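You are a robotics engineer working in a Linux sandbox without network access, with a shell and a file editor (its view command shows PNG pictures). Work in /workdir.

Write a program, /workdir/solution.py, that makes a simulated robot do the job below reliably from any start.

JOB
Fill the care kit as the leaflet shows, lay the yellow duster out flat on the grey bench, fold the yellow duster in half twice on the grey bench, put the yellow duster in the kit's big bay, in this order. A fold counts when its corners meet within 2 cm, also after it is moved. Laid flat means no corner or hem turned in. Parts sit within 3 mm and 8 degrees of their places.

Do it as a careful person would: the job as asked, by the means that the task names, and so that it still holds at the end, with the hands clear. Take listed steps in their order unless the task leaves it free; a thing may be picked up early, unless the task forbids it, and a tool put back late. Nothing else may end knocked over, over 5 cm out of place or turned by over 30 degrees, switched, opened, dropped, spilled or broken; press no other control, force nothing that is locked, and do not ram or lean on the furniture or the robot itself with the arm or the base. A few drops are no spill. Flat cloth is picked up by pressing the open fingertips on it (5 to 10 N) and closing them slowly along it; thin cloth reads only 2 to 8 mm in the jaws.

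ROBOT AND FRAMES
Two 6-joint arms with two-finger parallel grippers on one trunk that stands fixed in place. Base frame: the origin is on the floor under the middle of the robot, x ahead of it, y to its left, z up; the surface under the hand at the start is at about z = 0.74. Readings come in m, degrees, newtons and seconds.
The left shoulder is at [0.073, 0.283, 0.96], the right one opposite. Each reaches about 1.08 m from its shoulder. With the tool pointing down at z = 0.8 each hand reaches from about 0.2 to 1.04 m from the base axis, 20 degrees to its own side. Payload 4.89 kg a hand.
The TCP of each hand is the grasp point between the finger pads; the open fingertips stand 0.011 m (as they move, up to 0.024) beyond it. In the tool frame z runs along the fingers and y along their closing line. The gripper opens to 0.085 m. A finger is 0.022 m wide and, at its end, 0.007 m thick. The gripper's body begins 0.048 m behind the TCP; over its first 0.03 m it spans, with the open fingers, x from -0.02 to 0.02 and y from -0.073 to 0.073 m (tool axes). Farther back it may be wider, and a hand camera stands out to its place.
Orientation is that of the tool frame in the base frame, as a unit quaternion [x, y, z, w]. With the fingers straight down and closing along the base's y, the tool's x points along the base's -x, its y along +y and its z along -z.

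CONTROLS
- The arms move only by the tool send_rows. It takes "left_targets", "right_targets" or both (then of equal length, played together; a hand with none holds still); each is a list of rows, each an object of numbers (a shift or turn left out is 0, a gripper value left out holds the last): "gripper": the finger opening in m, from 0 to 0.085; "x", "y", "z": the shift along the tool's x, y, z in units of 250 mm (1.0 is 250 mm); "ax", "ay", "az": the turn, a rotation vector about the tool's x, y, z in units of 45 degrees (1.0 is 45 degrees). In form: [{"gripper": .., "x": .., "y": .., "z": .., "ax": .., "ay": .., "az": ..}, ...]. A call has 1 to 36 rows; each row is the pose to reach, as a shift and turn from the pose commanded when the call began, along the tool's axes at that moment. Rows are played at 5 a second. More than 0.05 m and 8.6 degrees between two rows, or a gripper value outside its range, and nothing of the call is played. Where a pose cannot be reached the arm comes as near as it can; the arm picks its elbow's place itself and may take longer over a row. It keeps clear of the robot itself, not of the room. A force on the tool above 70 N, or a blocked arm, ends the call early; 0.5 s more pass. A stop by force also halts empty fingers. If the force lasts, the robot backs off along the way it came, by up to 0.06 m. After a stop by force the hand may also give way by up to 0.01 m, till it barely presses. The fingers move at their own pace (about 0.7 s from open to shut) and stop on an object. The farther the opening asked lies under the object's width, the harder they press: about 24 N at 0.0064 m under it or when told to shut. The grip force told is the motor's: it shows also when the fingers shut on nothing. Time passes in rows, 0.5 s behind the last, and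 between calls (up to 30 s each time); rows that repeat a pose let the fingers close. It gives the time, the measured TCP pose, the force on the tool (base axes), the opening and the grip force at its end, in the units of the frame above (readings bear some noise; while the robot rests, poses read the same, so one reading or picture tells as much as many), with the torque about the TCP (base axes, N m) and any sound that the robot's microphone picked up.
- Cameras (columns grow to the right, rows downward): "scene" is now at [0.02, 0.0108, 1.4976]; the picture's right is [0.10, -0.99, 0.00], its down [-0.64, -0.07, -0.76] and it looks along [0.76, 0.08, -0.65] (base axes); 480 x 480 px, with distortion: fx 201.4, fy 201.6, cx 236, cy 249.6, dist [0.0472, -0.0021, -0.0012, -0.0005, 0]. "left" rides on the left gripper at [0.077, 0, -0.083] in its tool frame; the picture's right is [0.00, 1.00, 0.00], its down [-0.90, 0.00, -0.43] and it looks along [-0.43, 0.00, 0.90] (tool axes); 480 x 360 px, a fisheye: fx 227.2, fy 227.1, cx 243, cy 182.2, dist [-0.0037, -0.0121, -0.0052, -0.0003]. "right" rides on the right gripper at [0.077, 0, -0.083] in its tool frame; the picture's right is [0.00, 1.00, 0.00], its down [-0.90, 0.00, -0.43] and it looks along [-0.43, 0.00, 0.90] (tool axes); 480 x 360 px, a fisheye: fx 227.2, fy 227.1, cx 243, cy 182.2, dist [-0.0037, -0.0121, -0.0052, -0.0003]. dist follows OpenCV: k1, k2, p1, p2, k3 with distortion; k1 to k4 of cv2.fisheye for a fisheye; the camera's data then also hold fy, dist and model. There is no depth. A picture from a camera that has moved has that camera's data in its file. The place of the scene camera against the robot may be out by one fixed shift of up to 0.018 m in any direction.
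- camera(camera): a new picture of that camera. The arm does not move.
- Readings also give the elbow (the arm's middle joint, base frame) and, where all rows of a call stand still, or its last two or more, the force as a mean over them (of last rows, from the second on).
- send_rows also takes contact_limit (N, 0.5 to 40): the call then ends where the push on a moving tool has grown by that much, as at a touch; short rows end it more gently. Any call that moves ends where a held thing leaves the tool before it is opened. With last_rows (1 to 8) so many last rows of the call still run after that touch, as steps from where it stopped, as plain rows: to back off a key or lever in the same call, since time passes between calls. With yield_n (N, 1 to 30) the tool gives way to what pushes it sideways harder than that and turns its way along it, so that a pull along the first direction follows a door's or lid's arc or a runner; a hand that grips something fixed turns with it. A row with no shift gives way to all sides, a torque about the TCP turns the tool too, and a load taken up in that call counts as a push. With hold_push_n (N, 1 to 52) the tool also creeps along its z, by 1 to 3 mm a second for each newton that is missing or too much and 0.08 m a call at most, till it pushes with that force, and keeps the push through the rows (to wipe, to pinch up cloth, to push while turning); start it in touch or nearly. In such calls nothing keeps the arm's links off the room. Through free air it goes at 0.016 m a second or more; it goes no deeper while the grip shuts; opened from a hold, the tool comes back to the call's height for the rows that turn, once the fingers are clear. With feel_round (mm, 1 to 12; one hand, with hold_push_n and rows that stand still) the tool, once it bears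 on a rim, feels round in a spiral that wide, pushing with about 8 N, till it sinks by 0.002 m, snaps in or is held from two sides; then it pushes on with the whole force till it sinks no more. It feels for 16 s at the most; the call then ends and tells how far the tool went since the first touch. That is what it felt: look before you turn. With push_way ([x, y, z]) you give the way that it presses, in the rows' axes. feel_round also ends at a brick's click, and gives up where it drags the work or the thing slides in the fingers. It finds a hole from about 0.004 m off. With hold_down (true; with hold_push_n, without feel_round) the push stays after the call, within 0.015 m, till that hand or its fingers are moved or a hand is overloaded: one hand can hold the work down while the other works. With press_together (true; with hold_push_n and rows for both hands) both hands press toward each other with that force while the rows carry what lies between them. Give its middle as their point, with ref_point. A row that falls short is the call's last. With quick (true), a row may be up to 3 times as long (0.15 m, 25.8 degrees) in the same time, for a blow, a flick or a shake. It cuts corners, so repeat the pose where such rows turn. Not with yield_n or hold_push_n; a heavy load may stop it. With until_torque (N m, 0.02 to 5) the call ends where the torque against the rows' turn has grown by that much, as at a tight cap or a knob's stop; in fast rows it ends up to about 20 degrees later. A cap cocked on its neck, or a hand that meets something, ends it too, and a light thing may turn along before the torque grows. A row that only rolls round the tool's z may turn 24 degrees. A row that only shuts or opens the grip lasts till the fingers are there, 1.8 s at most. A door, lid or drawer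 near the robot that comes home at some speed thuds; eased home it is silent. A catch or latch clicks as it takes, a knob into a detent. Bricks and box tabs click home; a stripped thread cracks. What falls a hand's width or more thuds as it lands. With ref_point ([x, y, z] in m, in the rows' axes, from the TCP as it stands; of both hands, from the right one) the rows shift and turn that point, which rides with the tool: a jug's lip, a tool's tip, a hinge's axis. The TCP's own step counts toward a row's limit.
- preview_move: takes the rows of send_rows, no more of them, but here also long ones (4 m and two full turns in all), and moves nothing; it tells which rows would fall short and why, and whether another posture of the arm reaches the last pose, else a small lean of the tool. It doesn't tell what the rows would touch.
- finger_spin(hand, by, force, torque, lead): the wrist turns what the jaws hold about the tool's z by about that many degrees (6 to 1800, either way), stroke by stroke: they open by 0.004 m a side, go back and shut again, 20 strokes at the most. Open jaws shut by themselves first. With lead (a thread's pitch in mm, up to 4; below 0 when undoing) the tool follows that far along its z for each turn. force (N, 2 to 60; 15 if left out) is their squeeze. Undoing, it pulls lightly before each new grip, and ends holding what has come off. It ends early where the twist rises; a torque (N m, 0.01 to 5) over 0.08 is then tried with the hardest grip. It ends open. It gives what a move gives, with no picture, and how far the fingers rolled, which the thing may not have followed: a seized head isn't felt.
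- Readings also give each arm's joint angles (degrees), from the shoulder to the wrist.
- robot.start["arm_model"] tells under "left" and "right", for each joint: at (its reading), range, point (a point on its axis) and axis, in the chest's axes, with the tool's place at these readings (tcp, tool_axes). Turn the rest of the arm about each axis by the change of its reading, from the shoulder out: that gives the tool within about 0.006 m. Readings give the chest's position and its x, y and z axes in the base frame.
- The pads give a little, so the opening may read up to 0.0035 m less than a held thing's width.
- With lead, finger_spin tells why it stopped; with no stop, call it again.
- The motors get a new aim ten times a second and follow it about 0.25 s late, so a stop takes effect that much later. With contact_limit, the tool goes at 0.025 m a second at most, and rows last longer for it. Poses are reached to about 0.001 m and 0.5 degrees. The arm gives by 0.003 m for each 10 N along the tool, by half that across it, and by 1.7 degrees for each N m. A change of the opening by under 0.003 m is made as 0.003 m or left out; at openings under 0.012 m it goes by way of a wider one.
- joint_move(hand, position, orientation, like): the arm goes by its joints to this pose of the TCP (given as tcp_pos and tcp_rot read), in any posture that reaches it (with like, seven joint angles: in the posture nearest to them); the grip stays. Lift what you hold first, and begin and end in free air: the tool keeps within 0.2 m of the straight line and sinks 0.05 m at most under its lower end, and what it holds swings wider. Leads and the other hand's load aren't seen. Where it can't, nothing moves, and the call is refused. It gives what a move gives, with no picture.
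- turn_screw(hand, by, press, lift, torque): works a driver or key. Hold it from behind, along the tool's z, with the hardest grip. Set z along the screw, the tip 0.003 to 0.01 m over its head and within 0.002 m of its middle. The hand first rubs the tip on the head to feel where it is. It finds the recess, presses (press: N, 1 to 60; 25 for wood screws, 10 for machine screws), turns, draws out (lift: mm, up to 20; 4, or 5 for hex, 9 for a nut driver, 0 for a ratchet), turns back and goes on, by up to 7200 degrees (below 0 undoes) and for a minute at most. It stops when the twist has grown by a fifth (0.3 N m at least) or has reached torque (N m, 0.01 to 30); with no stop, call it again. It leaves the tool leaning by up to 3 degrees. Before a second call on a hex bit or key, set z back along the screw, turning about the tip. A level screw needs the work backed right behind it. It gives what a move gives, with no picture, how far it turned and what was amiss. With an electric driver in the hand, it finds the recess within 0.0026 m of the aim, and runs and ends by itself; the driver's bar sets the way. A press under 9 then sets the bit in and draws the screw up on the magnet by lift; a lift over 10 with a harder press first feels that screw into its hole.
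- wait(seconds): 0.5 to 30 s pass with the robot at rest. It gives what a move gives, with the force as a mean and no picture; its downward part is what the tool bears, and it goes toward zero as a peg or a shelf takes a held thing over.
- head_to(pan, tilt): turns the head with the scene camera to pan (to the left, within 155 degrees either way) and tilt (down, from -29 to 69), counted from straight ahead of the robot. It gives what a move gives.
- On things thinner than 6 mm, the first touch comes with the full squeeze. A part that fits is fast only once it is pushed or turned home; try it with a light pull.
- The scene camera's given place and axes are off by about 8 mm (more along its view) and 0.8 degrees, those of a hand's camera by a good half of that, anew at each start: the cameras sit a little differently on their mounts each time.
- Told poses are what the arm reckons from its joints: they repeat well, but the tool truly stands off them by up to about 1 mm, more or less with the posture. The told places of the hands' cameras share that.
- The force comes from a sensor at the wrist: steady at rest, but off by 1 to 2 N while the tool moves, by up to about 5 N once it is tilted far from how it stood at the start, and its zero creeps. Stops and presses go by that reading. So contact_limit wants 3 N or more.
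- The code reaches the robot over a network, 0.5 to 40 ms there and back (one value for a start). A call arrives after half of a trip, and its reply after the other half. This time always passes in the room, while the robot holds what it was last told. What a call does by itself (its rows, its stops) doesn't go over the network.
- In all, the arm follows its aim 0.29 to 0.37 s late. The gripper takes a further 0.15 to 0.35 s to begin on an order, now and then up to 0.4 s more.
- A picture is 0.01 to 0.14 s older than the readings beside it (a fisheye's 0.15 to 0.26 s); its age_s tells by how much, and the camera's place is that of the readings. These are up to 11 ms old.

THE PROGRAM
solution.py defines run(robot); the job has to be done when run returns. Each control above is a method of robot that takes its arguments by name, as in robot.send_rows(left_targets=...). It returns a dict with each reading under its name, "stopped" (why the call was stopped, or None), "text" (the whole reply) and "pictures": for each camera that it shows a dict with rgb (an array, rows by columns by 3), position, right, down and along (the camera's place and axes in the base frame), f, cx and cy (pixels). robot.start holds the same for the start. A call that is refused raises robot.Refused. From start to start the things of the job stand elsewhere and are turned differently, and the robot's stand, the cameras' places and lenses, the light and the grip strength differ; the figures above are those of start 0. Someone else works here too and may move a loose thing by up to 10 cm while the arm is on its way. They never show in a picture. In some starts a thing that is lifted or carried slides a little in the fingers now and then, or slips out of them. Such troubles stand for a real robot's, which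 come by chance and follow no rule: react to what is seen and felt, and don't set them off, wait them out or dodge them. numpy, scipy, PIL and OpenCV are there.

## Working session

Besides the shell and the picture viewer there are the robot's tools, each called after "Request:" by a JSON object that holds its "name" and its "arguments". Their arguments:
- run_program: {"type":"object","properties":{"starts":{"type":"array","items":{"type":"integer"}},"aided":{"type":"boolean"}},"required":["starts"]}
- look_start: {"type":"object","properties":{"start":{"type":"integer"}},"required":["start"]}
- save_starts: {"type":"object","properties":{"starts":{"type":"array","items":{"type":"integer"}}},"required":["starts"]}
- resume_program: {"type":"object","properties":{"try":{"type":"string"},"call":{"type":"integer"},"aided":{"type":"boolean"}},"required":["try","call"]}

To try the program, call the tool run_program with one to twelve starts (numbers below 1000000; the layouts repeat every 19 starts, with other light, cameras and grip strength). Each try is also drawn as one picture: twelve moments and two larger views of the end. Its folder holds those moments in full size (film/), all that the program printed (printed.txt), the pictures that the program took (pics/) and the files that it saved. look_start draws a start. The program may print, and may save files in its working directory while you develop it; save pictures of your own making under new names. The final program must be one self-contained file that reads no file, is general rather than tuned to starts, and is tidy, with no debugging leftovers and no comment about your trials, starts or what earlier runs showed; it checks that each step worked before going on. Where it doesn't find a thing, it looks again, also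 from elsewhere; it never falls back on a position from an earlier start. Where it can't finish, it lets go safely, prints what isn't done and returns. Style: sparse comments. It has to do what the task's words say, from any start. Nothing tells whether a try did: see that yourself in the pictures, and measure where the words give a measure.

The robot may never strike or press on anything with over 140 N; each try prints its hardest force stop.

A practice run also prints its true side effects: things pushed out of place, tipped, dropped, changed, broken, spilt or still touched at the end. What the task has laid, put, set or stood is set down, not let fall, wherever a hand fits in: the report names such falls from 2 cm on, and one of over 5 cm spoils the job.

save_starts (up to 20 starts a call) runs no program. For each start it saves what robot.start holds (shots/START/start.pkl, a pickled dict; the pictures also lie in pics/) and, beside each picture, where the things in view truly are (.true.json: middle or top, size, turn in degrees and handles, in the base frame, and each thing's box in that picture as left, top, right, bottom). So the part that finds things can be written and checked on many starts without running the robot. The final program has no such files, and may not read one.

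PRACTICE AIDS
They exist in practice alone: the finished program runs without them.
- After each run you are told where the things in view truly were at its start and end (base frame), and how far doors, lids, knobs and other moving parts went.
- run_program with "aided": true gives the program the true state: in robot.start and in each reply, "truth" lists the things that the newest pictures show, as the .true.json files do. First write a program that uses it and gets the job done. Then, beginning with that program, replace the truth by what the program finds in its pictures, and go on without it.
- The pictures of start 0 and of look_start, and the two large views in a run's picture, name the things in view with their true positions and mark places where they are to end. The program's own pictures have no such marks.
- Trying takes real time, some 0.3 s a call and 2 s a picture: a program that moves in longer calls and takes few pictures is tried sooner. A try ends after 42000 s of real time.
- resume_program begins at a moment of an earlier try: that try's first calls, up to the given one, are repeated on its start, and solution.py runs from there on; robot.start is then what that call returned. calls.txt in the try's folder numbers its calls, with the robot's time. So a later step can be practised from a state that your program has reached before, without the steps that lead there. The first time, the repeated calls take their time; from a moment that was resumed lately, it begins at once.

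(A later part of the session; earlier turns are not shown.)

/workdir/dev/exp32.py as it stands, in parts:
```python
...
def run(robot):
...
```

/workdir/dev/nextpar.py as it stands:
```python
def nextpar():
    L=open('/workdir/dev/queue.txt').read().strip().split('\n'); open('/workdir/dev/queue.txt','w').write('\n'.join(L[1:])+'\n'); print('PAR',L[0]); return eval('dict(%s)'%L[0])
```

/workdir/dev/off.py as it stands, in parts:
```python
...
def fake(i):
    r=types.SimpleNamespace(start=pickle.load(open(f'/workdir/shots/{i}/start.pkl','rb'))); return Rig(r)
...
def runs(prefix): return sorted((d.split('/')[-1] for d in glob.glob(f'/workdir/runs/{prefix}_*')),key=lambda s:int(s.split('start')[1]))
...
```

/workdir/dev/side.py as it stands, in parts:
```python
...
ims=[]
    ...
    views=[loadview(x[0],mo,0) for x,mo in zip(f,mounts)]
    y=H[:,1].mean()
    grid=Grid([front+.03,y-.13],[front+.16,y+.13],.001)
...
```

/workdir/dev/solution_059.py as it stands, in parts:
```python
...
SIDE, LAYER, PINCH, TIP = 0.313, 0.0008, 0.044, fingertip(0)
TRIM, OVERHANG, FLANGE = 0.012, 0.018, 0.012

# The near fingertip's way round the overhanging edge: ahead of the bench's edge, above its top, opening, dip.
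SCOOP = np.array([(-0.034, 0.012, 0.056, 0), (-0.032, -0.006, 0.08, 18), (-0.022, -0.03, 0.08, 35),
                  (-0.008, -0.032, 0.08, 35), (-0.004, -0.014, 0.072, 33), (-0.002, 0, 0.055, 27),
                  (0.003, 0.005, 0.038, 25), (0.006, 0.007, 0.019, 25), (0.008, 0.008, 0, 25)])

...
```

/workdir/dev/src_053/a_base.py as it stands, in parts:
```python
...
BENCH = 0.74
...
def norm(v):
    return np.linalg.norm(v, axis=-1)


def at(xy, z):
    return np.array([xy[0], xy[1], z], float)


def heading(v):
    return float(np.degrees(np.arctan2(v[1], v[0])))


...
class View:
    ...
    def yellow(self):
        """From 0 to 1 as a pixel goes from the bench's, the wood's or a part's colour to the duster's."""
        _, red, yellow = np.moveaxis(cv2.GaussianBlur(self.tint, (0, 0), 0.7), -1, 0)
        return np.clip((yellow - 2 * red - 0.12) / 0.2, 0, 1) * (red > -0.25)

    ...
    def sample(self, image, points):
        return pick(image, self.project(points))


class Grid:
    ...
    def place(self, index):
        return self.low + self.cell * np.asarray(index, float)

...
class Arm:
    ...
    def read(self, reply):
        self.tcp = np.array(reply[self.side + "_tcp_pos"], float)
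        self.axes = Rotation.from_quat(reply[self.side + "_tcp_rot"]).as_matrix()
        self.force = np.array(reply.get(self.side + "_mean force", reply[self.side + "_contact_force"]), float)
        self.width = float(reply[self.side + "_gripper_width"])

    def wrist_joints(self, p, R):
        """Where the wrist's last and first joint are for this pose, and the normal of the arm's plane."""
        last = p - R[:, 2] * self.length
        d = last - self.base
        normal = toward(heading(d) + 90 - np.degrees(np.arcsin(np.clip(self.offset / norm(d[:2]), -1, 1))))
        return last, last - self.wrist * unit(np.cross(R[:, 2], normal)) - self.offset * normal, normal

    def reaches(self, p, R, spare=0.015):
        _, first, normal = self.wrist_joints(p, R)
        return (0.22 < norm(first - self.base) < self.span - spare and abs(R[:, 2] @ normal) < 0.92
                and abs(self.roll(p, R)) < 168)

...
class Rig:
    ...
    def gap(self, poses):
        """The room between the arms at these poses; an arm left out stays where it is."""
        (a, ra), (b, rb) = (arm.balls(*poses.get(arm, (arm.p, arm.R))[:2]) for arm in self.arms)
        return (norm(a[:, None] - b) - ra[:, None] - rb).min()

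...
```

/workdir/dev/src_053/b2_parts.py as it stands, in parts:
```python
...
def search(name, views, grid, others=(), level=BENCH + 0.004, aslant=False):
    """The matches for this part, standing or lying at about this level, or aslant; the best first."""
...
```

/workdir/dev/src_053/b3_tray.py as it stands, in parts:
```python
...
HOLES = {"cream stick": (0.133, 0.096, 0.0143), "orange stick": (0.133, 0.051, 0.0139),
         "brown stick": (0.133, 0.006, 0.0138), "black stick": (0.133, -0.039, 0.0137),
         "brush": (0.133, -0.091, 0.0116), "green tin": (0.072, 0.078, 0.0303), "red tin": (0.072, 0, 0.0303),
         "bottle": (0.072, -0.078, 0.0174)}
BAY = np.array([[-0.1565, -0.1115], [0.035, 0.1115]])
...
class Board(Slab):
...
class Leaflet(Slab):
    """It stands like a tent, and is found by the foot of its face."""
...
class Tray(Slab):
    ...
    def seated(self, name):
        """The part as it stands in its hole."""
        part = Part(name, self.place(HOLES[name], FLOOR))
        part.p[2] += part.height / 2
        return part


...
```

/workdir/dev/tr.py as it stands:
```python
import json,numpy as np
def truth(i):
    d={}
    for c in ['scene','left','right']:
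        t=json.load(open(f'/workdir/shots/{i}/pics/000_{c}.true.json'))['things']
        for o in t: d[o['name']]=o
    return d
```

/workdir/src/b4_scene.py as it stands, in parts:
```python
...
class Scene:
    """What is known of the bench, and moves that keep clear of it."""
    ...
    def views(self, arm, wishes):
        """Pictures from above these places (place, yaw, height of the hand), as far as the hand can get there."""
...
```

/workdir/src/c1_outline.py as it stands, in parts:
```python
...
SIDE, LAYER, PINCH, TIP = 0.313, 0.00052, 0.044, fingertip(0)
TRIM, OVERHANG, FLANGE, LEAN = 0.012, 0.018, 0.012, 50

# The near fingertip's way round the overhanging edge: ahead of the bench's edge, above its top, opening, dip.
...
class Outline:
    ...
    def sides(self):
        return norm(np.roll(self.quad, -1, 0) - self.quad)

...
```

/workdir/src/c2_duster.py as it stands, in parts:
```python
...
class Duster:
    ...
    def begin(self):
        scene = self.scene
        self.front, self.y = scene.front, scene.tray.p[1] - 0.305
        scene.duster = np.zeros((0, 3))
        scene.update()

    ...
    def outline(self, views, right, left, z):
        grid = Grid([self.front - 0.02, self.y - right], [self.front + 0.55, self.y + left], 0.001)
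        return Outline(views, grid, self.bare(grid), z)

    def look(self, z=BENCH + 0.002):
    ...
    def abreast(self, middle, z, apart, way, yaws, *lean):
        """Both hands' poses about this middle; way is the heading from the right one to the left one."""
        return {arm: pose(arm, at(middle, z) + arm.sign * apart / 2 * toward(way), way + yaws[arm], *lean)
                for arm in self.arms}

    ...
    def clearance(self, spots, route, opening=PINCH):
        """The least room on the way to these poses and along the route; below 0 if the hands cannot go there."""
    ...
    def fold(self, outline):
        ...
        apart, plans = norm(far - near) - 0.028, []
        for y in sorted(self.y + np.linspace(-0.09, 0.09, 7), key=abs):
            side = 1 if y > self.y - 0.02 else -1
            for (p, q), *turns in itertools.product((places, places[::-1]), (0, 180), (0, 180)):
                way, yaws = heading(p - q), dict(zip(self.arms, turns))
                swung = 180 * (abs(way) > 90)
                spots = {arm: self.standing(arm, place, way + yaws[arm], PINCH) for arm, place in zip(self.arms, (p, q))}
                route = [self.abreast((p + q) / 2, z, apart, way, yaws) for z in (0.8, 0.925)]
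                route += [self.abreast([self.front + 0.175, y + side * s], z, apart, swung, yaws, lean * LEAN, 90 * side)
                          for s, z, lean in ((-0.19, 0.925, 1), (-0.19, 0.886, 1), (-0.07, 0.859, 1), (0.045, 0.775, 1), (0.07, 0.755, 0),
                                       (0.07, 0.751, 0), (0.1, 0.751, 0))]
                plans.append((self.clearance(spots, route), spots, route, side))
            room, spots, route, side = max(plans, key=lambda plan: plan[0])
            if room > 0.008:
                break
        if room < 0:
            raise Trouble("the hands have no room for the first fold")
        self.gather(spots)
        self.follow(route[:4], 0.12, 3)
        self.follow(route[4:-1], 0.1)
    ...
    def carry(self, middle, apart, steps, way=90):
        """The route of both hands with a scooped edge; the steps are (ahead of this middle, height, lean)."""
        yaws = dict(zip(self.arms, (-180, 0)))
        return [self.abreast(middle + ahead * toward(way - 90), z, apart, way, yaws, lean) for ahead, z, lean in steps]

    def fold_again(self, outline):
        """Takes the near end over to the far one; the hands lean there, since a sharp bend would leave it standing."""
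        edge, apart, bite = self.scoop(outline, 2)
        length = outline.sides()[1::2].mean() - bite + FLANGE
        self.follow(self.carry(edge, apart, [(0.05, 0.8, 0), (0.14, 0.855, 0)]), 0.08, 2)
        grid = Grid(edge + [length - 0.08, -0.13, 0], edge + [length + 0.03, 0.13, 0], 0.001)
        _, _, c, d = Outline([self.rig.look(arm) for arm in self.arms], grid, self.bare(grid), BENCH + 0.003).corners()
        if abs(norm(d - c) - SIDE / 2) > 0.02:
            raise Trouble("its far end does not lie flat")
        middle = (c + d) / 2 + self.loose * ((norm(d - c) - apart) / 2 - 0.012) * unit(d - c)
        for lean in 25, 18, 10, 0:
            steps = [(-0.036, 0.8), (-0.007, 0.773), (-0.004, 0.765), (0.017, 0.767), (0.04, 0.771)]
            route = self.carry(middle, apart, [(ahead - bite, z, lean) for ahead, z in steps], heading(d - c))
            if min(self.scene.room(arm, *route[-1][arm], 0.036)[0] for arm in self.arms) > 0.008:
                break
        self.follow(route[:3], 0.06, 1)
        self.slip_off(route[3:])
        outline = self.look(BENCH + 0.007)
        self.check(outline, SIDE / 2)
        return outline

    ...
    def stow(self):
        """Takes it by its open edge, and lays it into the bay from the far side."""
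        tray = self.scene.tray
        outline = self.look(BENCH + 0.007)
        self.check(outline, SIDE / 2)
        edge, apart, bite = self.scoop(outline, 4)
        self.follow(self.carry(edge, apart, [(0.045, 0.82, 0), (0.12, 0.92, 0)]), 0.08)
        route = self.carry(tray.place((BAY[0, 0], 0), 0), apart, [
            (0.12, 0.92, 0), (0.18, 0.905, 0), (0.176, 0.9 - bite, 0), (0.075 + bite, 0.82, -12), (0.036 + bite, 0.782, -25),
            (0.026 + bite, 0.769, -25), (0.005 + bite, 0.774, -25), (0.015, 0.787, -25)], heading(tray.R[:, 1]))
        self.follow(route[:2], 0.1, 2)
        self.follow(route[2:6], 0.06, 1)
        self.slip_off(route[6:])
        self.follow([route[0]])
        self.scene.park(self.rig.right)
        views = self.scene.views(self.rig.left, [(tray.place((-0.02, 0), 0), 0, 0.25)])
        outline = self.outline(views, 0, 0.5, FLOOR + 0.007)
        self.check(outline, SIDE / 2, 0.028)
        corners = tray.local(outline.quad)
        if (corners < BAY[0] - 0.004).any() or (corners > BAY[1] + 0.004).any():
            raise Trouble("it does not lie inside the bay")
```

```bash
cd /workdir/dev && python3 - <<'E'
s=open('side.py').read()
s=s[:s.index("    y=H[:,1].mean()")]
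s+='''    near=np.argsort(C[:,0])[:2]; k=np.argmin(abs(H[:,1]-C[near,1].mean())); sg=1-2*k; v=views[k]; o=[]
    for x0,x1,z in ((.005,.015,.008),(.012,.022,.005),(.02,.03,.003),(.03,.04,.003),(.01,.04,.004)):
        out=np.arange(-.02,.04,.0005); X,Y=np.meshgrid(np.linspace(x0,x1,7),out,indexing='ij')
        yel=v.sample(v.yellow(),np.dstack([H[k,0]+X,H[k,1]+sg*Y,X*0+BENCH+z]))>.5
        o.append(np.median(np.where(yel,Y,-.02).max(1))*1000)
    ims.append(o); print(run[-3:],np.round(o,1))
D=np.array([4.5,-6,2.5,2.5,0,6,.5,9.5,8.5,-1,-8.5,-9]); A=np.array(ims)
for a in A.T:
    f=np.polyfit(a,D,1); print(f,'zero at %.1f'%(-f[1]/f[0]),'res %.1f'%(D-np.polyval(f,a)).std(),'slope1 %.1f'%(D-a).std(),(a-D).mean())
'''
open('side2.py','w').write(s)
E
python3 side2.py
```

```text
100 [13.  12.  14.  14.5 14.5]
101 [ 9.5 10.   9.5 10.5 10.5]
102 [11.  11.5 11.  11.5 12. ]
103 [14. 13. 12. 13. 13.]
104 [13.5 12.  11.  11.5 11.5]
105 [12.5 12.  12.  13.  12.5]
106 [11.   9.5  8.5 12.5  9. ]
107 [17.5 18.  18.  18.5 18.5]
108 [18.  16.5 16.  16.5 16.5]
109 [12.  11.  10.  11.  10.5]
110 [6.  4.5 4.  5.  4.5]
111 [10.   8.   7.5  7.5  8. ]
[  1.6043 -18.9945] zero at 11.8 res 2.9 slope1 3.5 11.541666666666694
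[  1.5417 -16.9375] zero at 11.0 res 2.7 slope1 3.2 10.708333333333362
[  1.4757 -15.6254] zero at 10.6 res 2.5 slope1 3.0 10.333333333333362
[  1.584  -18.3479] zero at 11.6 res 2.1 slope1 2.9 11.291666666666694
[  1.4678 -16.4549] zero at 11.2 res 2.6 slope1 3.1 10.958333333333362
```

```bash
cd /workdir && grep -h "SHORT" runs/080_start*/log.txt | grep -v "held thing" | cut -c1-420; grep -c "SHORT" runs/080_start*/log.txt | tr '\n' ' '; cat > dev/lean2.py <<'E'
from off import *
import re
for run in runs('080'):
    rig=fake(0); sc=Scene(rig)
    l=[l for l in open(f'/workdir/runs/{run}/log.txt') if ' front ' in l][0]
    v=[np.array([float(x) for x in re.split(r'[, ]+',m.strip()) if x]) for m in re.findall(r'\[([-\d., ]+)\]',l)]
    sc.front=float(re.search(r'front (\S+)',l)[1]); tray=sc.tray=Tray(v[0],0); sc.end=v[0][1]+.315
    sc.leaflet=Leaflet(v[1],float(re.search(r'leaflet \[.*?\] (\S+)',l)[1])); sc.board=Board([v[0][0],v[0][1]-.645],0)
    sc.parts={n:sc.tray.seated(n) for n in HOLES}
    d=Duster(sc); d.begin(); bite=.03; out=[]
    for lean in 25,18,10,0:
        route=d.carry(tray.place((BAY[0, 0], 0), 0), .125, [(0.075 + bite, 0.82, -lean/2), (0.036 + bite, 0.782, -lean),(0.026 + bite, 0.769, -lean), (0.005 + bite, 0.774, -lean), (0.015, 0.787, -lean)], 90)
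        out.append('%d: gap %3.0f d %s'%(lean,1000*min(rig.gap(s) for s in route),[int(1000*min(norm(a.wrist_joints(*s[a])[1]-a.base) for s in route)) for a in rig.arms]))
    print(run[-3:],round(sc.front,3),round(d.y,3),' | '.join(out))
E
cd dev; python3 lean2.py
```

```text
[168 434s 1810r]   SHORT the left hand fell short [('left', array([0.4403, 0.4525, 0.7927]), array([0.4231, 0.4516, 0.7964]), -123, np.float64(0.0)), ('right', array([0.4299, 0.3201, 0.7952]), array([0.423 , 0.3198, 0.7964]), 32, np.float64(0.0))] gap 0.023211922660009078
[169 434s 1814r]   SHORT the left hand fell short [('left', array([0.4403, 0.4525, 0.7927]), array([0.4031, 0.4517, 0.8094]), -123, np.float64(0.0)), ('right', array([0.4244, 0.3197, 0.7978]), array([0.403 , 0.3199, 0.8094]), 32, np.float64(0.0))] gap 0.02170162852021399
[181 435s 1749r]   SHORT the left hand fell short [('left', array([0.4314, 0.3498, 0.7943]), array([0.4034, 0.3496, 0.8094]), -103, np.float64(0.0)), ('right', array([0.4179, 0.219 , 0.8011]), array([0.404 , 0.2198, 0.8094]), 36, np.float64(0.0))] gap 0.04215383775945789
[164 396s 1611r]   SHORT the left hand fell short [('left', array([0.4391, 0.3996, 0.7928]), array([0.4221, 0.3999, 0.7964]), -112, np.float64(0.0)), ('right', array([0.4362, 0.2696, 0.794 ]), array([0.4225, 0.27  , 0.7964]), 35, np.float64(0.0))] gap 0.03474262290707606
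[165 397s 1619r]   SHORT the left hand fell short [('left', array([0.4391, 0.3996, 0.7928]), array([0.4021, 0.3998, 0.8094]), -112, np.float64(0.0)), ('right', array([0.4292, 0.2695, 0.797 ]), array([0.4025, 0.2699, 0.8094]), 34, np.float64(0.0))] gap 0.032988247766495206
runs/080_start100/log.txt:3 runs/080_start101/log.txt:1 runs/080_start102/log.txt:2 runs/080_start103/log.txt:1 runs/080_start104/log.txt:1 runs/080_start105/log.txt:3 runs/080_start106/log.txt:1 runs/080_start107/log.txt:1 runs/080_start108/log.txt:1 runs/080_start109/log.txt:2 runs/080_start110/log.txt:1 runs/080_start111/log.txt:1 100 0.355 0.081 25: gap  15 d [113, 673] | 18: gap  20 d [150, 683] | 10: gap  24 d [193, 697] | 0: gap  28 d [246, 717]
101 0.555 -0.02 25: gap  40 d [336, 673] | 18: gap  40 d [365, 690] | 10: gap  40 d [402, 712] | 0: gap  40 d [451, 743]
102 0.355 -0.02 25: gap  37 d [124, 578] | 18: gap  38 d [159, 589] | 10: gap  38 d [201, 605] | 0: gap  39 d [253, 628]
103 0.455 0.03 25: gap  35 d [224, 664] | 18: gap  36 d [256, 678] | 10: gap  36 d [295, 696] | 0: gap  37 d [346, 722]
104 0.455 -0.02 25: gap  39 d [232, 620] | 18: gap  39 d [263, 635] | 10: gap  40 d [301, 654] | 0: gap  40 d [351, 681]
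105 0.355 0.03 25: gap  28 d [111, 625] | 18: gap  30 d [149, 636] | 10: gap  32 d [192, 650] | 0: gap  35 d [245, 672]
106 0.455 -0.02 25: gap  39 d [231, 620] | 18: gap  39 d [262, 634] | 10: gap  40 d [301, 654] | 0: gap  40 d [351, 681]
107 0.555 0.13 25: gap  37 d [336, 777] | 18: gap  47 d [366, 776] | 10: gap  59 d [403, 776] | 0: gap  74 d [452, 778]
108 0.455 0.031 25: gap  35 d [223, 665] | 18: gap  36 d [255, 679] | 10: gap  36 d [295, 697] | 0: gap  37 d [346, 723]
109 0.455 0.03 25: gap  35 d [225, 665] | 18: gap  36 d [256, 679] | 10: gap  36 d [296, 697] | 0: gap  37 d [347, 723]
110 0.405 0.13 25: gap  14 d [178, 736] | 18: gap  17 d [212, 748] | 10: gap  21 d [252, 763] | 0: gap  24 d [302, 784]
111 0.405 -0.069 25: gap  41 d [196, 552] | 18: gap  41 d [226, 566] | 10: gap  41 d [264, 585] | 0: gap  41 d [313, 611]
```

```bash
cd /workdir && python3 - <<'E'
s=open('src/a_base.py').read()
s=s.replace('''    def reaches(self, p, R, spare=0.015):
        _, first, normal = self.wrist_joints(p, R)
        return (0.22 < norm(first - self.base) < self.span - spare and abs(R[:, 2] @ normal) < 0.92
''','''    def reaches(self, p, R, spare=0.015, least=0.22):
        _, first, normal = self.wrist_joints(p, R)
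        return (least < norm(first - self.base) < self.span - spare and abs(R[:, 2] @ normal) < 0.92
''')
open('src/a_base.py','w').write(s)
s=open('src/c2_duster.py').read()
old=s[s.index("                route += [self.abreast([self.front + 0.175"):s.index("                plans.append((self.clearance(spots, route), spots, route, side))")]
s=s.replace(old,'''                route += [self.abreast([self.front + 0.175, y + side * s], z, apart, swung, yaws, lean, 90 * side)
                          for s, z, lean in LAYING]
''')
s=s.replace('''        route = self.carry(tray.place((BAY[0, 0], 0), 0), apart, [
            (0.12, 0.92, 0), (0.18, 0.905, 0), (0.176, 0.9 - bite, 0), (0.075 + bite, 0.82, -12), (0.036 + bite, 0.782, -25),
            (0.026 + bite, 0.769, -25), (0.005 + bite, 0.774, -25), (0.015, 0.787, -25)], heading(tray.R[:, 1]))
''','''        for lean in -25, -20, -15, -10, 0:
            route = self.carry(tray.place((BAY[0, 0], 0), 0), apart, [
                (0.12, 0.92, 0), (0.18, 0.905, 0), (0.176, 0.9 - bite, 0), (0.075 + bite, 0.82, lean / 2),
                (0.036 + bite, 0.782, lean), (0.026 + bite, 0.769, lean), (0.005 + bite, 0.774, lean),
                (0.015, 0.787, lean)], heading(tray.R[:, 1]))
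            if all(arm.reaches(*route[-1][arm], least=0.16) for arm in self.arms):
                break
''')
s=s.replace('''        length = outline.sides()[1::2].mean() - bite + FLANGE
''','''        length, margin = outline.sides()[1::2].mean() - bite + FLANGE, self.margin()
''').replace("((norm(d - c) - apart) / 2 - 0.012)","((norm(d - c) - apart) / 2 - margin)")
s=s.replace("steps = [(-0.036, 0.8), (-0.007, 0.773), (-0.004, 0.765), (0.017, 0.767), (0.04, 0.771)]","steps = [(-0.03, 0.8), (-0.001, 0.773), (0.002, 0.765), (0.023, 0.767), (0.044, 0.771)]")
s=s.replace('''    def fold_again(self, outline):
''','''    def margin(self):
        """How far the loose corners stand out beside the hand, judged by the hems just ahead of it."""
        arm = self.rig.left if self.loose > 0 else self.rig.right
        view = self.rig.look(arm)
        aside, ahead = np.meshgrid(np.arange(-0.004, 0.024, 0.0005), np.linspace(0.03, 0.04, 7))
        points = at(arm.tcp, BENCH + 0.003) + np.dstack([ahead, arm.sign * aside, 0 * ahead])
        hem = np.median(np.where(view.sample(view.yellow(), points) > 0.5, aside, aside.min()).max(1))
        return 1.4 * hem - 0.004

    def fold_again(self, outline):
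''')
open('src/c2_duster.py','w').write(s)
s=open('src/c1_outline.py').read()
s=s.replace("TRIM, OVERHANG, FLANGE, LEAN = 0.012, 0.018, 0.012, 50\n","""TRIM, OVERHANG, FLANGE = 0.012, 0.018, 0.012

# The hands' way in the first fold: aside, height, lean. The lean keeps the upper half from overshooting the lower one.
LAYING = [(-0.19, 0.925, 45), (-0.19, 0.886, 45), (-0.07, 0.859, 45), (0.045, 0.775, 45), (0.07, 0.755, 0),
          (0.07, 0.751, 0), (0.1, 0.751, 0)]
""")
open('src/c1_outline.py','w').write(s)
E
grep -n "bite" src/c2_duster.py; cat src/b5_kit.py
```

```text
367:        edge, apart, bite = self.scoop(outline, 2)
368:        length, margin = outline.sides()[1::2].mean() - bite + FLANGE, self.margin()
377:            route = self.carry(middle, apart, [(ahead - bite, z, lean) for ahead, z in steps], heading(d - c))
406:        edge, apart, bite = self.scoop(outline, 4)
410:                (0.12, 0.92, 0), (0.18, 0.905, 0), (0.176, 0.9 - bite, 0), (0.075 + bite, 0.82, lean / 2),
411:                (0.036 + bite, 0.782, lean), (0.026 + bite, 0.769, lean), (0.005 + bite, 0.774, lean),


# ---------------------------------------------------------------- filling the kit

# The width that the jaws meet, and the heights on the part where its fingertips end from above and cross it aslant.
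HOLDS = {"stick": (0.0156, 0.04, 0.052), "brush": (0.0288, 0.056, 0.066), "tin": (0.05, 0.021, 0.026),
         "bottle": (0.034, 0.032, 0.042)}


class Grasp:
    """A way to take a part: the hand's axes, and how far the fingertips pass the axis at some height on it."""

    def __init__(self, arm, part, R, height, past, play):
        self.arm, self.R, self.height, self.past = arm, R, height, past
        self.width = HOLDS[part.name.split()[-1]][0]
        self.opening = min(OPEN, self.width + 2 * play)
        self.aim(part)

    def aim(self, part):
        self.part = part
        crossing = part.p + part.axis * (self.height - part.height / 2)
        self.p = crossing + self.R[:, 2] * (self.past - fingertip(self.width))

    def after(self, p, spin):
        """The hand's pose that has turned the part by spin and brought its middle to p."""
        return p + spin @ (self.p - self.part.p), spin @ self.R


class Kit:
    def __init__(self, scene):
        self.scene, self.rig = scene, scene.rig
        self.held = self.last = None
        self.doubted, self.failed = [], []

    def fill(self):
        for name in HOLES:
            if name not in self.scene.parts:
                self.seek(name, self.scene.board.p)
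        for _ in range(3):
            for name in HOLES:
                if not self.is_home(name):
                    self.bring_home(name)
            if self.inspect():
                return
        raise Trouble("not all parts sit in the kit")

    def is_home(self, name):
        part = self.scene.parts.get(name)
        if part is None:
            return False
        off = part.p - self.scene.tray.seated(name).p
        return norm(off[:2]) < 0.003 and -0.007 < off[2] < 0.003 and part.axis[2] > 0.993

    def inspect(self):
        """Looks at the tray anew, and at each part in its hole."""
        scene = self.scene
        holes = scene.tray.place((0.08, 0), BENCH)
        views = scene.views(self.rig.left, [(holes, 60, 0.15), (holes, -60, 0.15), (holes + [0.03, 0, 0], 0, 0.15)])
        self.follow_tray(views)
        for name in HOLES:
            if name not in scene.parts or scene.tray.outside(scene.parts[name].p) == 0:
                self.check_hole(name, views)
        return all(map(self.is_home, HOLES))

    def check_hole(self, name, views):
        scene = self.scene
        part = scene.tray.seated(name)
        part.allow(0.002, 0.003, 0.04)
        scene.parts.pop(name, None)
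        if part.shows(views, [scene.tray, *scene.others(name)]):
            scene.parts[name] = part

    def follow_tray(self, views, others=()):
        """Fits the tray to these views, finding it anew if it was moved; tells how far it went."""
        scene, old = self.scene, self.scene.tray
        home = [name for name in HOLES if self.is_home(name)]
        tray = Tray(old.p, heading(old.R[:, 0]))
        fit([tray], views, [*others, *map(old.seated, home)], (0.003, 0.002, 0.001, 0.001))
        if tray.sharp < 0.6:
            tray = Tray.find(views, Grid(old.p - 0.35, old.p + 0.35, 0.004), others)
            if tray is None or tray.sharp < 0.55:
                raise Trouble("the tray is not in sight")
        scene.tray = tray
        scene.parts.update({name: tray.seated(name) for name in home})
        return norm(tray.p - old.p)

    def bring_home(self, name):
        scene = self.scene
        self.last = scene.board.p
        for _ in range(14):
            try:
                if name not in scene.parts:
                    self.seek(name, self.last)
                if self.is_home(name):
                    return
                self.last = scene.parts[name].p
                scene.update(name)
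                self.advance(scene.parts[name])
            except Trouble as trouble:
                print("%s: %s" % (name, trouble))
                if self.held:
                    self.abandon()
                scene.parts.pop(name, None)
            scene.update()
        if not self.is_home(name):
            raise Trouble("the %s is not in the kit" % name)

    def seek(self, name, last):
        """Looks for a part: first where it was last, then all over the bench."""
        scene = self.scene
        if scene.tray.outside(last) < 0.03:
            self.inspect()
        sweep = [at([scene.front + x, y], 0) for x in (0.13, 0.32, 0.5) for y in scene.end - np.arange(0.12, 1.2, 0.25)]
        sweep = [place for place in sweep if scene.leaflet.outside(place) > 0.02]
        for place in (last, *sorted(sweep, key=lambda p: norm(p[:2] - last[:2]))):
            if name in scene.parts:
                return
            try:
                self.spot(name, place, scene.views(scene.nearest(place), [
                    (place - [0.02, 0, 0], 0, 0.23), (place - [0, 0.03, 0], 70, 0.2), (place + [0, 0.03, 0], -70, 0.2)]))
            except Trouble as trouble:
                print("%s: %s" % (name, trouble))
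        if name not in scene.parts:
            raise Lost("the %s is nowhere to be seen" % name)

    def spot(self, name, place, views):
        scene, best = self.scene, SURE
        grid = Grid([max(place[0] - 0.25, scene.front - 0.03), place[1] - 0.25], place + 0.25, 0.003)
        for level, aslant in (BENCH + 0.004, False), (Tray.top, False), (BENCH + 0.004, True):
            found = search(name, views, grid, scene.others(name), level, aslant) if best < 0.68 else []
            for part in [part for part in found if not scene.leaflet.screens(part.p)][:2]:
                scene.seat(part)
                if part.settle(views, [scene.tray, *scene.others(name)], (0.002, 0.001)) > best:
                    scene.parts[name], best = part, part.mark + 0.05

    def advance(self, part):
        """One carry: into its hole if the left hand can do that, else to where and how it serves better."""
        direct = part.axis[2] > 0.998 and self.choose_direct(part)
        if direct:
            self.take(direct[0])
            return self.insert(direct[1])
        stances = [True] if part.axis[2] > 0.7 else [True, False] if part.axis[2] > -0.7 else [False]
        for upright, anyhow in [(upright, False) for upright in stances] + [(stances[-1], True)]:
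            plan = self.choose_stage(part, upright, anyhow)
            if plan:
                grasp, spin, place = plan
                self.take(grasp)
                return self.set_down(spin @ aligning(grasp.part.axis, part.axis), place)
        self.failed = []
        self.scene.duster = self.scene.duster[norm(self.scene.duster - part.p) > 0.11]
        raise Trouble("no hand can take it")

    def grasps(self, part, arm, anyhow=False):
        """The ways to take the part where it is, the best first; anyhow, also those that only get it out."""
        _, tips, crossing = HOLDS[part.name.split()[-1]]
        options = []
        if abs(part.axis[2]) > 0.7:
            upright = part.axis[2] > 0
            pitches = (0, 15) if part.name == "brush" else (0, 15, 30)
            pitches = (-45, -55) if not upright else (-20, 0, 20, 40) if anyhow else pitches
            for yaw, pitch in itertools.product(range(-180, 180, 15), pitches):
                R = aligning(UP, part.axis * np.sign(part.axis[2])) @ down(yaw, pitch)
                height = tips + 0.0003 * abs(pitch) if upright else part.height / 2
                options.append((R, height, [0] if upright else [0.012, 0], 0.0003 * abs(pitch) + 2e-5 * abs(yaw)))
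        else:
            heights = part.height * np.array([0.15, 0.32, 0.5, 0.68, 0.85]) if anyhow else [crossing]
            leans, rolls = ((0, -25, 25), (0, -20, 20)) if anyhow else ((0, 42, 52), (0,))
            for height, lean, roll, side in itertools.product(heights, leans, rolls, (0, 180)):
                R = turn(part.axis, roll) @ turn(np.cross(UP, part.axis), lean) @ down(heading(part.axis) + side)
                cost = anyhow * (0.2 * abs(height - part.height / 2) + 0.0002 * abs(lean) + 0.0004 * abs(roll))
                options.append((R, height, np.arange(min(part.radius, 0.014), -0.003, -0.001), cost))
        grasps = (self.tried(arm, part, *option) for option in options)
        return sorted(filter(None, grasps), key=lambda grasp: -grasp.worth)

    def tried(self, arm, part, R, height, depths, cost):
        """The deepest and widest grasp of this kind that there is room for."""
        for play in 0.012, 0.008, 0.004:
            deep = (Grasp(arm, part, R, height, past, play) for past in depths)
            grasp = next((g for g in deep if self.scene.headroom(g.p, R, g.width, g.opening) > 0.0015), None)
            if grasp is None:
                continue
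            if any(arm is a and norm(grasp.p - p) < 0.012 and norm(rotvec(R.T @ S)) < 0.35 for a, p, S in self.failed):
                return None
            if not (arm.reaches(grasp.p, R) and self.rig.allows(arm, grasp.p - 0.04 * R[:, 2], R)):
                return None
            around, below = self.scene.room(arm, grasp.p, R, grasp.opening)
            if around > 0.002 and below > 0.001:
                grasp.worth = min(around, 0.02) + play - cost + 2 * min(grasp.past, 0.003)
                return grasp
        return None

    def choose(self, grasps, place, axis):
        """The best grasp, and the turn to go with it, that bring the part to this place and axis."""
        best, kinds = None, []
        for grasp in grasps:
            kinds.append(round(20 * grasp.R[:, 2] @ grasp.part.axis + 3 * grasp.R[:, 0] @ grasp.part.axis))
            if kinds.count(kinds[-1]) > 3:
                continue
            arm = grasp.arm
            tipped = aligning(grasp.part.axis, axis)
            for yaw in range(-180, 180, 15) if axis[2] else [0]:
                spin = turn(UP, yaw) @ tipped
                p, R = grasp.after(place, spin)
                worth = grasp.worth - 6e-5 * abs(arm.roll(p, R)) - 1e-5 * abs(yaw)
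                if R[2, 2] > -0.6 or best and worth + 0.02 < best[0]:
                    continue
                if arm.reaches(p + 0.03 * UP, R, 0.008) and self.rig.allows(arm, p - 0.04 * R[:, 2], R):
                    around, below = self.scene.room(arm, p, R, grasp.width + 0.016)
                    worth += min(around, 0.02)
                    if around > 0.004 and below > 0.002 and (not best or worth > best[0]):
                        best = worth, grasp, spin, place
        return best and best[1:]

    def choose_direct(self, part):
        return self.choose(self.grasps(part, self.rig.left), self.scene.tray.seated(part.name).p, UP)

    def free_spots(self, part, margin, arm):
        """Level places with room for the part, which this hand and the left one reach; the handiest first."""
        scene = self.scene
        xy = Grid([scene.front + 0.06, -0.4], [scene.front + 0.42, 0.5], 0.015).xy.reshape(-1, 2)
        xy = xy[np.ptp(scene.level(xy[:, None] + margin * ring(1, 0.5)[:, :2]), axis=1) == 0]
        xy = xy[(scene.level(xy) < Tray.top) & (norm(xy - self.rig.left.base[:2]) < 0.88) & (norm(xy - arm.base[:2]) < 0.9)]
        free = np.array([norm(scene.cloud[:, :2] - spot).min() for spot in xy])
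        cost = (norm(xy - part.p[:2]) + norm(xy - scene.tray.place(HOLES[part.name], 0)[:2])
                - 6 * np.minimum(free, 0.08) + 0.1 * (scene.level(xy) == Board.top))
        spots = []
        for k in np.argsort(cost):
            if free[k] > margin and all(norm(xy[k] - spot[:2]) > 0.045 for spot in (part.p, *spots)):
                spots.append(at(xy[k], scene.level(xy[k])))
        return spots[:20]

    def choose_stage(self, part, upright, anyhow):
        """A plan to put the part down, upright or lying, where the next carry will work."""
        ways = [UP] if upright else [toward(way) for way in (90, -90, 135, -135, 180, 45, -45)]
        for arm in sorted(self.rig.arms, key=lambda arm: norm(arm.base - part.p) - 0.3 * arm.sign):
            grasps = self.grasps(part, arm, anyhow)
            spots = self.free_spots(part, 0.012 + (part.radius if upright else 0.05), arm) if grasps else []
            for spot, way in itertools.product(spots, ways):
                standing = spot + UP * part.height / 2
                later = Part(part.name, standing if upright else spot + UP * part.radius, way)
                plan = self.choose(grasps, later.p, way)
                if plan and (self.choose_direct(later) if upright else
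                             any(self.choose(self.grasps(later, hand), standing, UP) for hand in self.rig.arms)):
                    return plan
        return None

    def take(self, grasp):
        scene, rig, arm, name = self.scene, self.rig, grasp.arm, grasp.part.name
        others = [scene.tray, *scene.others(name)]
        confirmed = any(norm(grasp.part.p - p) < 0.004 for p in self.doubted)
        self.failed.append((arm, grasp.p, grasp.R))
        back = grasp.R[:, 2] * (0.045 if grasp.part.radius > 0.02 else 0.07)
        scene.update()
        scene.travel(arm, grasp.p - back, arm.leaning(grasp.p - back, grasp.R, 0.008), OPEN)
        scene.update(name)
        views = []
        for opening in OPEN, grasp.opening, grasp.opening:
            views.append(rig.look(arm))
            part = grasp.part.moved(0)
            part.slack = grasp.part.slack
            scene.seat(part)
            if part.shows(views, others) and (confirmed or part.moved(0).shows(views[-1:], others)):
                grasp.aim(part)
            elif not confirmed:
                self.doubted.append(grasp.part.p)
                self.failed.pop()
                raise Trouble("it does not show where it was")
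            if opening == OPEN:
                rig.go(arm, grasp.p - 0.6 * back, grasp.R, grasp.opening, rest=1)
            if norm(grasp.p - arm.p) < 0.0012:
                break
            self.held = grasp
            if rig.go(arm, grasp.p, rest=2, contact_limit=6):
                raise Trouble("the hand touched something on its way to it")
        self.held, self.doubted = grasp, []
        rig.go(arm, grip=0, rest=1)
        if not -0.011 < arm.width - grasp.width < 0.003:
            raise Trouble("the jaws did not close on it")
        grasp.p, grasp.R = arm.tcp, arm.axes
        squared = np.eye(3) - np.outer(grasp.R[:, 1], grasp.R[:, 1])
        grasp.part = Part(name, grasp.p + squared @ (grasp.part.p - grasp.p), squared @ grasp.part.axis)
        del scene.parts[name]
        rig.go(arm, arm.p + 0.012 * UP, speed=0.06)
        self.failed = []

    def carried(self):
        """The held part, where the hand has it now."""
        grasp, arm = self.held, self.held.arm
        spin = arm.R @ grasp.R.T
        return grasp.part.moved(arm.p + spin @ (grasp.part.p - grasp.p) - grasp.part.p, spin)

    def holds(self):
        return self.held.arm.grip == 0 and self.held.arm.width > self.held.width - 0.012

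    def lower(self, depth, speed=0.008):
        """Goes down until the part bears on something; tells whether it does."""
        arm = self.held.arm
        stopped = self.rig.go(arm, arm.p - depth * UP, speed=speed, contact_limit=3.5)
        if stopped:
            self.rig.go(arm, rest=1)
        if not self.holds():
            raise Trouble("it slipped out of the hand")
        return bool(stopped)

    def set_down(self, spin, place):
        self.scene.travel(self.held.arm, *self.held.after(place + 0.02 * UP, spin), held=self.carried())
        self.lower(0.032)
        self.let_go()

    def insert(self, spin):
        scene, grasp, arm = self.scene, self.held, self.held.arm
        name = grasp.part.name
        for radius in 3, 5, 7:
            scene.travel(arm, *grasp.after(scene.tray.seated(name).p + (DEPTH + 0.018) * UP, spin), held=self.carried())
            went = self.follow_tray([self.rig.look(arm)], [self.carried()])
            scene.update(name)
            if went < 0.01 and self.enter(*grasp.after(scene.tray.seated(name).p, spin), radius):
                break
        else:
            print("%s: it does not find its hole" % name)
            return self.set_aside()
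        self.let_go()
        view = self.rig.look(arm)
        self.follow_tray([view])
        self.check_hole(name, [view])
        if not self.is_home(name):
            self.inspect()

    def enter(self, p, R, radius):
        """Feels the part into the hole, on whose floor it stands at this pose; tells whether it got there."""
        rig, arm = self.rig, self.held.arm

        def arrived():
            high = arm.tcp[2] - p[2]
            return high < 0.0035 or high < DEPTH - 0.002 and self.looks_seated()

        rig.go(arm, at(p, arm.p[2]), R, rest=1)
        for high, speed in (DEPTH + 0.002, 0.01), (DEPTH - 0.004, 0.004), (-0.004, 0.008):
            if self.lower(arm.p[2] - p[2] - high, speed):
                break
        if arrived():
            return True
        rig.play({arm: [(arm.p, arm.R, 0)] * 4}, hold_push_n=7, feel_round=radius, push_way=(R.T @ -UP).tolist())
        rig.go(arm, arm.p + 0.002 * UP)
        self.lower(max(arm.p[2] - p[2], 0) + 0.006, 0.005)
        if arrived():
            return True
        rig.go(arm, at(arm.p, p[2] + DEPTH + 0.018), speed=0.03)
        return False

    def looks_seated(self):
        """Whether the held part shows on its hole's floor, rather than higher up."""
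        scene, name = self.scene, self.held.part.name
        view = self.rig.look(self.held.arm)
        parts = [scene.tray.seated(name).moved(high * UP) for high in (0, 0.008, DEPTH)]
        for part in parts:
            part.allow(0.001, 0.002, 0.02)
            part.settle([view], [scene.tray, *scene.others(name)], (0.002, 0.001))
        return parts[0].sharp > max([0.5] + [part.sharp for part in parts if part.p[2] > parts[0].p[2] + 0.004])

    def set_aside(self):
        grasp = self.held
        for spot in self.free_spots(self.carried(), 0.012 + grasp.part.radius, grasp.arm):
            plan = self.choose([grasp], spot + UP * grasp.part.height / 2, UP)
            if plan:
                return self.set_down(*plan[1:])
        raise Trouble("there is no room to set it aside")

    def let_go(self):
        grasp, arm = self.held, self.held.arm
        self.rig.settle(arm)
        self.rig.go(arm, arm.p + UP * np.clip(0.0003 * arm.force[2] - 0.0003, 0, 0.005))
        part = self.carried()
        self.rig.go(arm, grip=min(OPEN, grasp.width + 0.016), rest=1)
        self.held, self.last = None, part.p
        part.p[2] += np.clip(self.scene.level(part.p) - part.rims()[:, 2].min(), -0.016, 0)
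        self.scene.seat(part)
        self.scene.parts[part.name] = part
        p = arm.p - arm.R[:, 2] * (0.04 if part.radius > 0.02 else 0.062)
        self.rig.move({arm: [(arm.p - 0.03 * arm.R[:, 2],), (p, arm.leaning(p, arm.R, 0.008)), (None, None, OPEN)]},
                      speed=0.1, rest=1)

    def abandon(self):
        """Puts down whatever is still in the hand, and backs away."""
        arm = self.held.arm
        self.rig.settle(arm)
        self.rig.go(arm, rest=2)
        if self.holds():
            self.lower(np.clip(self.carried().rims()[:, 2].min() - BENCH + 0.01, 0.005, 0.2))
        self.let_go()
```

```bash
cd /workdir && cat src/*.py > solution.py && python3 - <<'E'
import ast,re,collections
s=open('solution.py').read(); t=ast.parse(s)
names=collections.Counter(re.findall(r'[A-Za-z_]\w*',s))
for n in ast.walk(t):
    if isinstance(n,(ast.FunctionDef,ast.ClassDef)) and names[n.name]<2: print('unused def',n.name)
    if isinstance(n,ast.Name) and isinstance(n.ctx,ast.Store) and names[n.id]<2: print('unused name',n.id)
    if isinstance(n,ast.Attribute) and isinstance(n.ctx,ast.Store) and len(re.findall(r'\.%s\b'%n.attr,s))<2: print('unused attr',n.attr)
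for f in ast.walk(t):
    if isinstance(f,ast.FunctionDef):
        st={n.id for n in ast.walk(f) if isinstance(n,ast.Name) and isinstance(n.ctx,ast.Store)}|{a.arg for a in f.args.args}
        ld={n.id for n in ast.walk(f) if isinstance(n,ast.Name) and isinstance(n.ctx,ast.Load)}
        if st-ld-{'_','self'}: print(f.name,st-ld)
print(max(map(len,s.split('\n'))),len(s.split('\n')))
E
cat src/b4_scene.py
```

```text
edges {'eye'}
chart_duster {'seen'}
trail {'arm'}
scoop {'c', 'd', '_'}
133 1941


# ---------------------------------------------------------------- the scene

class Scene:
    """What is known of the bench, and moves that keep clear of it."""

    def __init__(self, rig):
        self.rig, self.parts = rig, {}
        self.duster = np.zeros((0, 3))
        self.tray = self.board = self.leaflet = None

    def survey(self):
        """Finds the things on the bench, and where the cameras really sit on the hands."""
        for x, y, demand in (0.56, 0.3, 0.62), (0.68, 0.34, 0.55), (0.5, 0.36, 0.48), (0.62, 0.2, 0.4):
            high = {arm: at([x, arm.sign * y], 1.07) for arm in self.rig.arms}
            self.rig.move({arm: [(at(arm.p, max(arm.p[2], 1.06)),), (p, arm.leaning(p, down()), OPEN)]
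                           for arm, p in high.items()}, rest=2)
            try:
                return self.find_things(*map(self.rig.look, self.rig.arms), demand)
            except Trouble as trouble:
                print("survey:", trouble)
        raise Lost("the things on the bench could not be made out")

    def calibrate(self, arm, slab, views, demand):
        fit([slab], views, reaches=np.geomspace(0.01, 0.001, 10), mount=arm.mount)
        if slab.sharp < demand:
            arm.mount[:] = 0
            raise Trouble("the %s camera's views do not agree" % arm.side)

    def find_things(self, left_view, right_view, demand):
        left, right = self.rig.arms
        views = [left_view, right_view]
        self.tray = Tray.find([left_view], Grid([0.3, -0.2], [1.2, 0.8], 0.004))
        if self.tray is None or self.tray.sharp < 0.45:
            raise Trouble("the tray is not in sight")
        beside = Grid([0.3, -0.8], [1.2, self.tray.p[1] - 0.3], 0.004)
        self.board = Board.find([right_view], beside)
        if self.board is None or self.board.sharp < 0.3:
            raise Trouble("the parts board is not in sight")
        self.front, self.end = bench_edges(views, self.tray)
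        behind = Grid([self.front + 0.25, -0.6], [self.front + 0.75, 0.7], 0.004)
        self.leaflet = Leaflet.find(views, behind)
        left.parked = at([0.42, min(0.5, self.end - 0.2)], 1.02), down()
        self.update()

        holes = self.tray.place((0.06, 0), BENCH)
        of_tray = self.views(left, [(holes - [0.06, 0, 0], 0, 0.27), (holes, 75, 0.14), (holes, -75, 0.14),
                                    (holes + [0.03, 0, 0], 0, 0.14)])
        self.calibrate(left, self.tray, [left_view, *of_tray], demand + 0.08)
        self.park(left)
        of_parts = self.views(right, [(self.board.p + [x, y, 0], yaw, height) for x, y, yaw, height in (
            (-0.06, 0, 0, 0.26), (0, -0.03, 80, 0.21), (0, 0.03, -80, 0.21), (0.1, -0.02, 0, 0.22))])
        self.calibrate(right, self.board, [right_view, *of_parts], demand)
        around = Grid([self.front - 0.03, self.board.p[1] - 0.3], self.board.p + 0.33, 0.003)
        found = sum((search(name, of_parts, around) for name in HOLES), [])
        for part in sorted(found, key=lambda part: -part.mark):
            if part.mark > SURE and part.name not in self.parts and all(
                    norm(part.p - other.p) > 0.02 for other in self.parts.values()):
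                self.parts[part.name] = part
        for part in self.parts.values():
            self.seat(part)
        fit([self.board, *self.parts.values()], of_parts, reaches=(0.002, 0.001, 0.001), mount=right.mount)
        views += of_tray + of_parts
        self.front, self.end = bench_edges(views, self.tray)
        self.leaflet = Leaflet.find(views, behind)
        self.chart_duster(views)

    def chart_duster(self, views):
        grid = Grid([self.front, -0.7], [self.front + 0.55, 0.7], 0.005)
        yellow, seen = grid.mosaic(views, [view.yellow() for view in views], BENCH + 0.01)
        mask = (yellow > 0.5) & (self.tray.outside(grid.xy) > 0.005) & (self.leaflet.outside(grid.xy) > 0.01)
        for part in self.parts.values():
            mask &= norm(grid.xy - part.p[:2]) > 0.04
        mask = cv2.morphologyEx(mask.astype(np.uint8), cv2.MORPH_OPEN, np.ones((5, 5)))
        height = np.minimum(0.03 + 2 * grid.cell * cv2.distanceTransform(mask, cv2.DIST_L2, 3), 0.08)
        cells = (mask > 0) & (np.indices(mask.shape) % 2 == 0).all(0)
        self.duster = np.vstack([np.column_stack([grid.xy[cells], BENCH + s * height[cells]]) for s in (0.4, 1)])
        self.update()

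    def update(self, without=None):
        """Gathers points on all that the hands have to keep clear of."""
        skins = [part.skin(0.007)[0] for part in self.others(without)]
        self.cloud = np.vstack([self.duster, self.leaflet.skin(), *skins])

    def others(self, name):
        return [part for part in self.parts.values() if part.name != name]

    def level(self, points):
        """The height of what carries things at these places."""
        z = np.where(np.asarray(points)[..., 0] < self.front - 0.01, 0, BENCH)
        z = np.where(self.board.solid(points), Board.top, z)
        z = np.where(self.tray.outside(points) == 0, FLOOR, z)
        return np.where(self.tray.solid(points), Tray.top, z)

    def seat(self, part):
        """Holds a part that rests on one level to that level in further fits."""
        rims = part.rims()
        levels = self.level(rims)
        sink = rims[:, 2].min() - levels.max()
        if np.ptp(levels) == 0 and abs(sink) < 0.005 and (abs(part.axis[2]) > 0.99 or abs(part.axis[2]) < 0.1):
            if abs(part.axis[2]) > 0.99:
                part.R = frame(np.sign(part.axis[2]) * UP)
                part.allow(0.02, 0.0003, 0.002)
            part.p[2] -= part.rims()[:, 2].min() - levels.max()

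    def walls(self, centres, radii):
        """How far these balls stay from the wall at the bench's left end, its lamp, and the shelf over the back."""
        shelf = norm(np.maximum([self.front + 0.43, 1.28] - centres[:, ::2], 0))
        lamp = norm(np.maximum((centres - [self.front + 0.16, self.end - 0.04, 1.06]) * [1, -1, 1], 0))
        return (np.min([self.end + 0.03 - centres[:, 1], shelf, lamp], 0) - radii).min()

    def headroom(self, p, R, *openings):
        """How far the gripper stays above the bench, the board and the tray."""
        middles, sizes = (np.vstack(v) for v in zip(*map(hand_boxes, openings)))
        points = p + (middles[:, None] + sizes[:, None] * CORNERS).reshape(-1, 3) @ R.T
        return (points[:, 2] - self.level(points)).min()

    def room(self, arm, p, R, opening, held=None):
        """The least distance from the arm, and from what it holds, to the things around; and to what is below."""
        middles, sizes = hand_boxes(opening)
        near = self.cloud[norm(self.cloud - p + 0.08 * R[:, 2]) < 0.23]
        gaps = [0.1, norm(np.maximum(abs(((near - p) @ R)[:, None] - middles) - sizes, 0)).min(initial=1)]
        centres, radii = arm.balls(p, R)
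        gaps.append(self.walls(centres, radii))
        centres, radii = centres[18:54], radii[18:54]
        gaps.append((norm(self.cloud[self.cloud[:, 2] > 0.85][::3, None] - centres) - radii).min(initial=1))
        below = [self.headroom(p, R, opening), (centres[:, 2] - radii).min() - Tray.top]
        if held:
            gaps.append(held.distance(near).min(initial=1))
            below.append((held.rims()[:, 2] - self.level(held.rims())).min())
        return min(gaps), min(below)

    def travel(self, arm, p, R, opening=None, held=None, rest=2):
        """Goes to this pose on the free level that asks for the least way up or down."""
        wide = max(arm.grip, opening or 0) if held is None else 2 * held.radius
        far = norm((p - arm.p)[:2]) > 0.1
        levels = max(arm.p[2], p[2]) + 0.012 * np.arange(-20, 25)
        for z in sorted(levels[levels > BENCH], key=lambda z: abs(z - arm.p[2]) + abs(z - p[2]) - 0.1 * z):
            ends = [(at(q, z), arm.leaning(at(q, z), S, 0.012)) for q, S in ((arm.p, arm.R), (p, R))]
            angle, pose = arm.between(*ends)
            poses = [pose(s) for s in np.linspace(0, 1, 2 + int(max(norm(p - arm.p) / 0.02, angle / 10)))]
            carried = [held and held.moved(q + S @ arm.R.T @ (held.p - arm.p) - held.p, S @ arm.R.T) for q, S in poses]
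            rooms = (self.room(arm, *pose, wide, part) for pose, part in zip(poses, carried))
            if all(around > 0.012 and below > (0.075 if far else 0.012) for around, below in rooms):
                break
        else:
            raise Trouble("the %s hand has no free way" % arm.side)
        poses.append((p, R))
        if p is not arm.parked[0] and min(self.rig.gap({arm: pose}) for pose in poses) < 0.12:
            self.park(self.rig.other(arm))
        if min(self.rig.gap({arm: pose}) for pose in poses) < min(0.03, self.rig.gap({}) - 0.005):
            raise Trouble("the arms are in each other's way")
        self.rig.move({arm: [ends[0], (*ends[1], opening), (p, R)]}, speed=0.13 if held else 0.22, rest=rest)

    def park(self, arm):
        """Takes the arm off to its own side."""
        if norm(arm.p - arm.parked[0]) > 0.02:
            top = at(arm.p, max(arm.p[2], 0.92))
            self.rig.go(arm, top, arm.leaning(top, arm.R, 0.012))
            self.travel(arm, *arm.parked, rest=0)

    def views(self, arm, wishes):
        """Pictures from above these places (place, yaw, height of the hand), as far as the hand can get there."""
        views = []
        for xy, yaw, height in wishes:
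            for back in np.arange(0, 0.3, 0.02):
                p = at(xy[:2] - back * unit(xy - arm.base)[:2], BENCH + height)
                R = arm.leaning(p, down(yaw))
                if self.rig.allows(arm, p, R) and R[2, 2] < -0.8 and min(self.room(arm, p, R, OPEN)) > 0.02:
                    self.travel(arm, p, R, OPEN)
                    views.append(self.rig.look(arm))
                    break
        if not views:
            raise Trouble("the %s hand cannot get a view" % arm.side)
        return views

    def nearest(self, xy):
        return min(self.rig.arms, key=lambda arm: norm(arm.base[:2] - xy[:2]))
```

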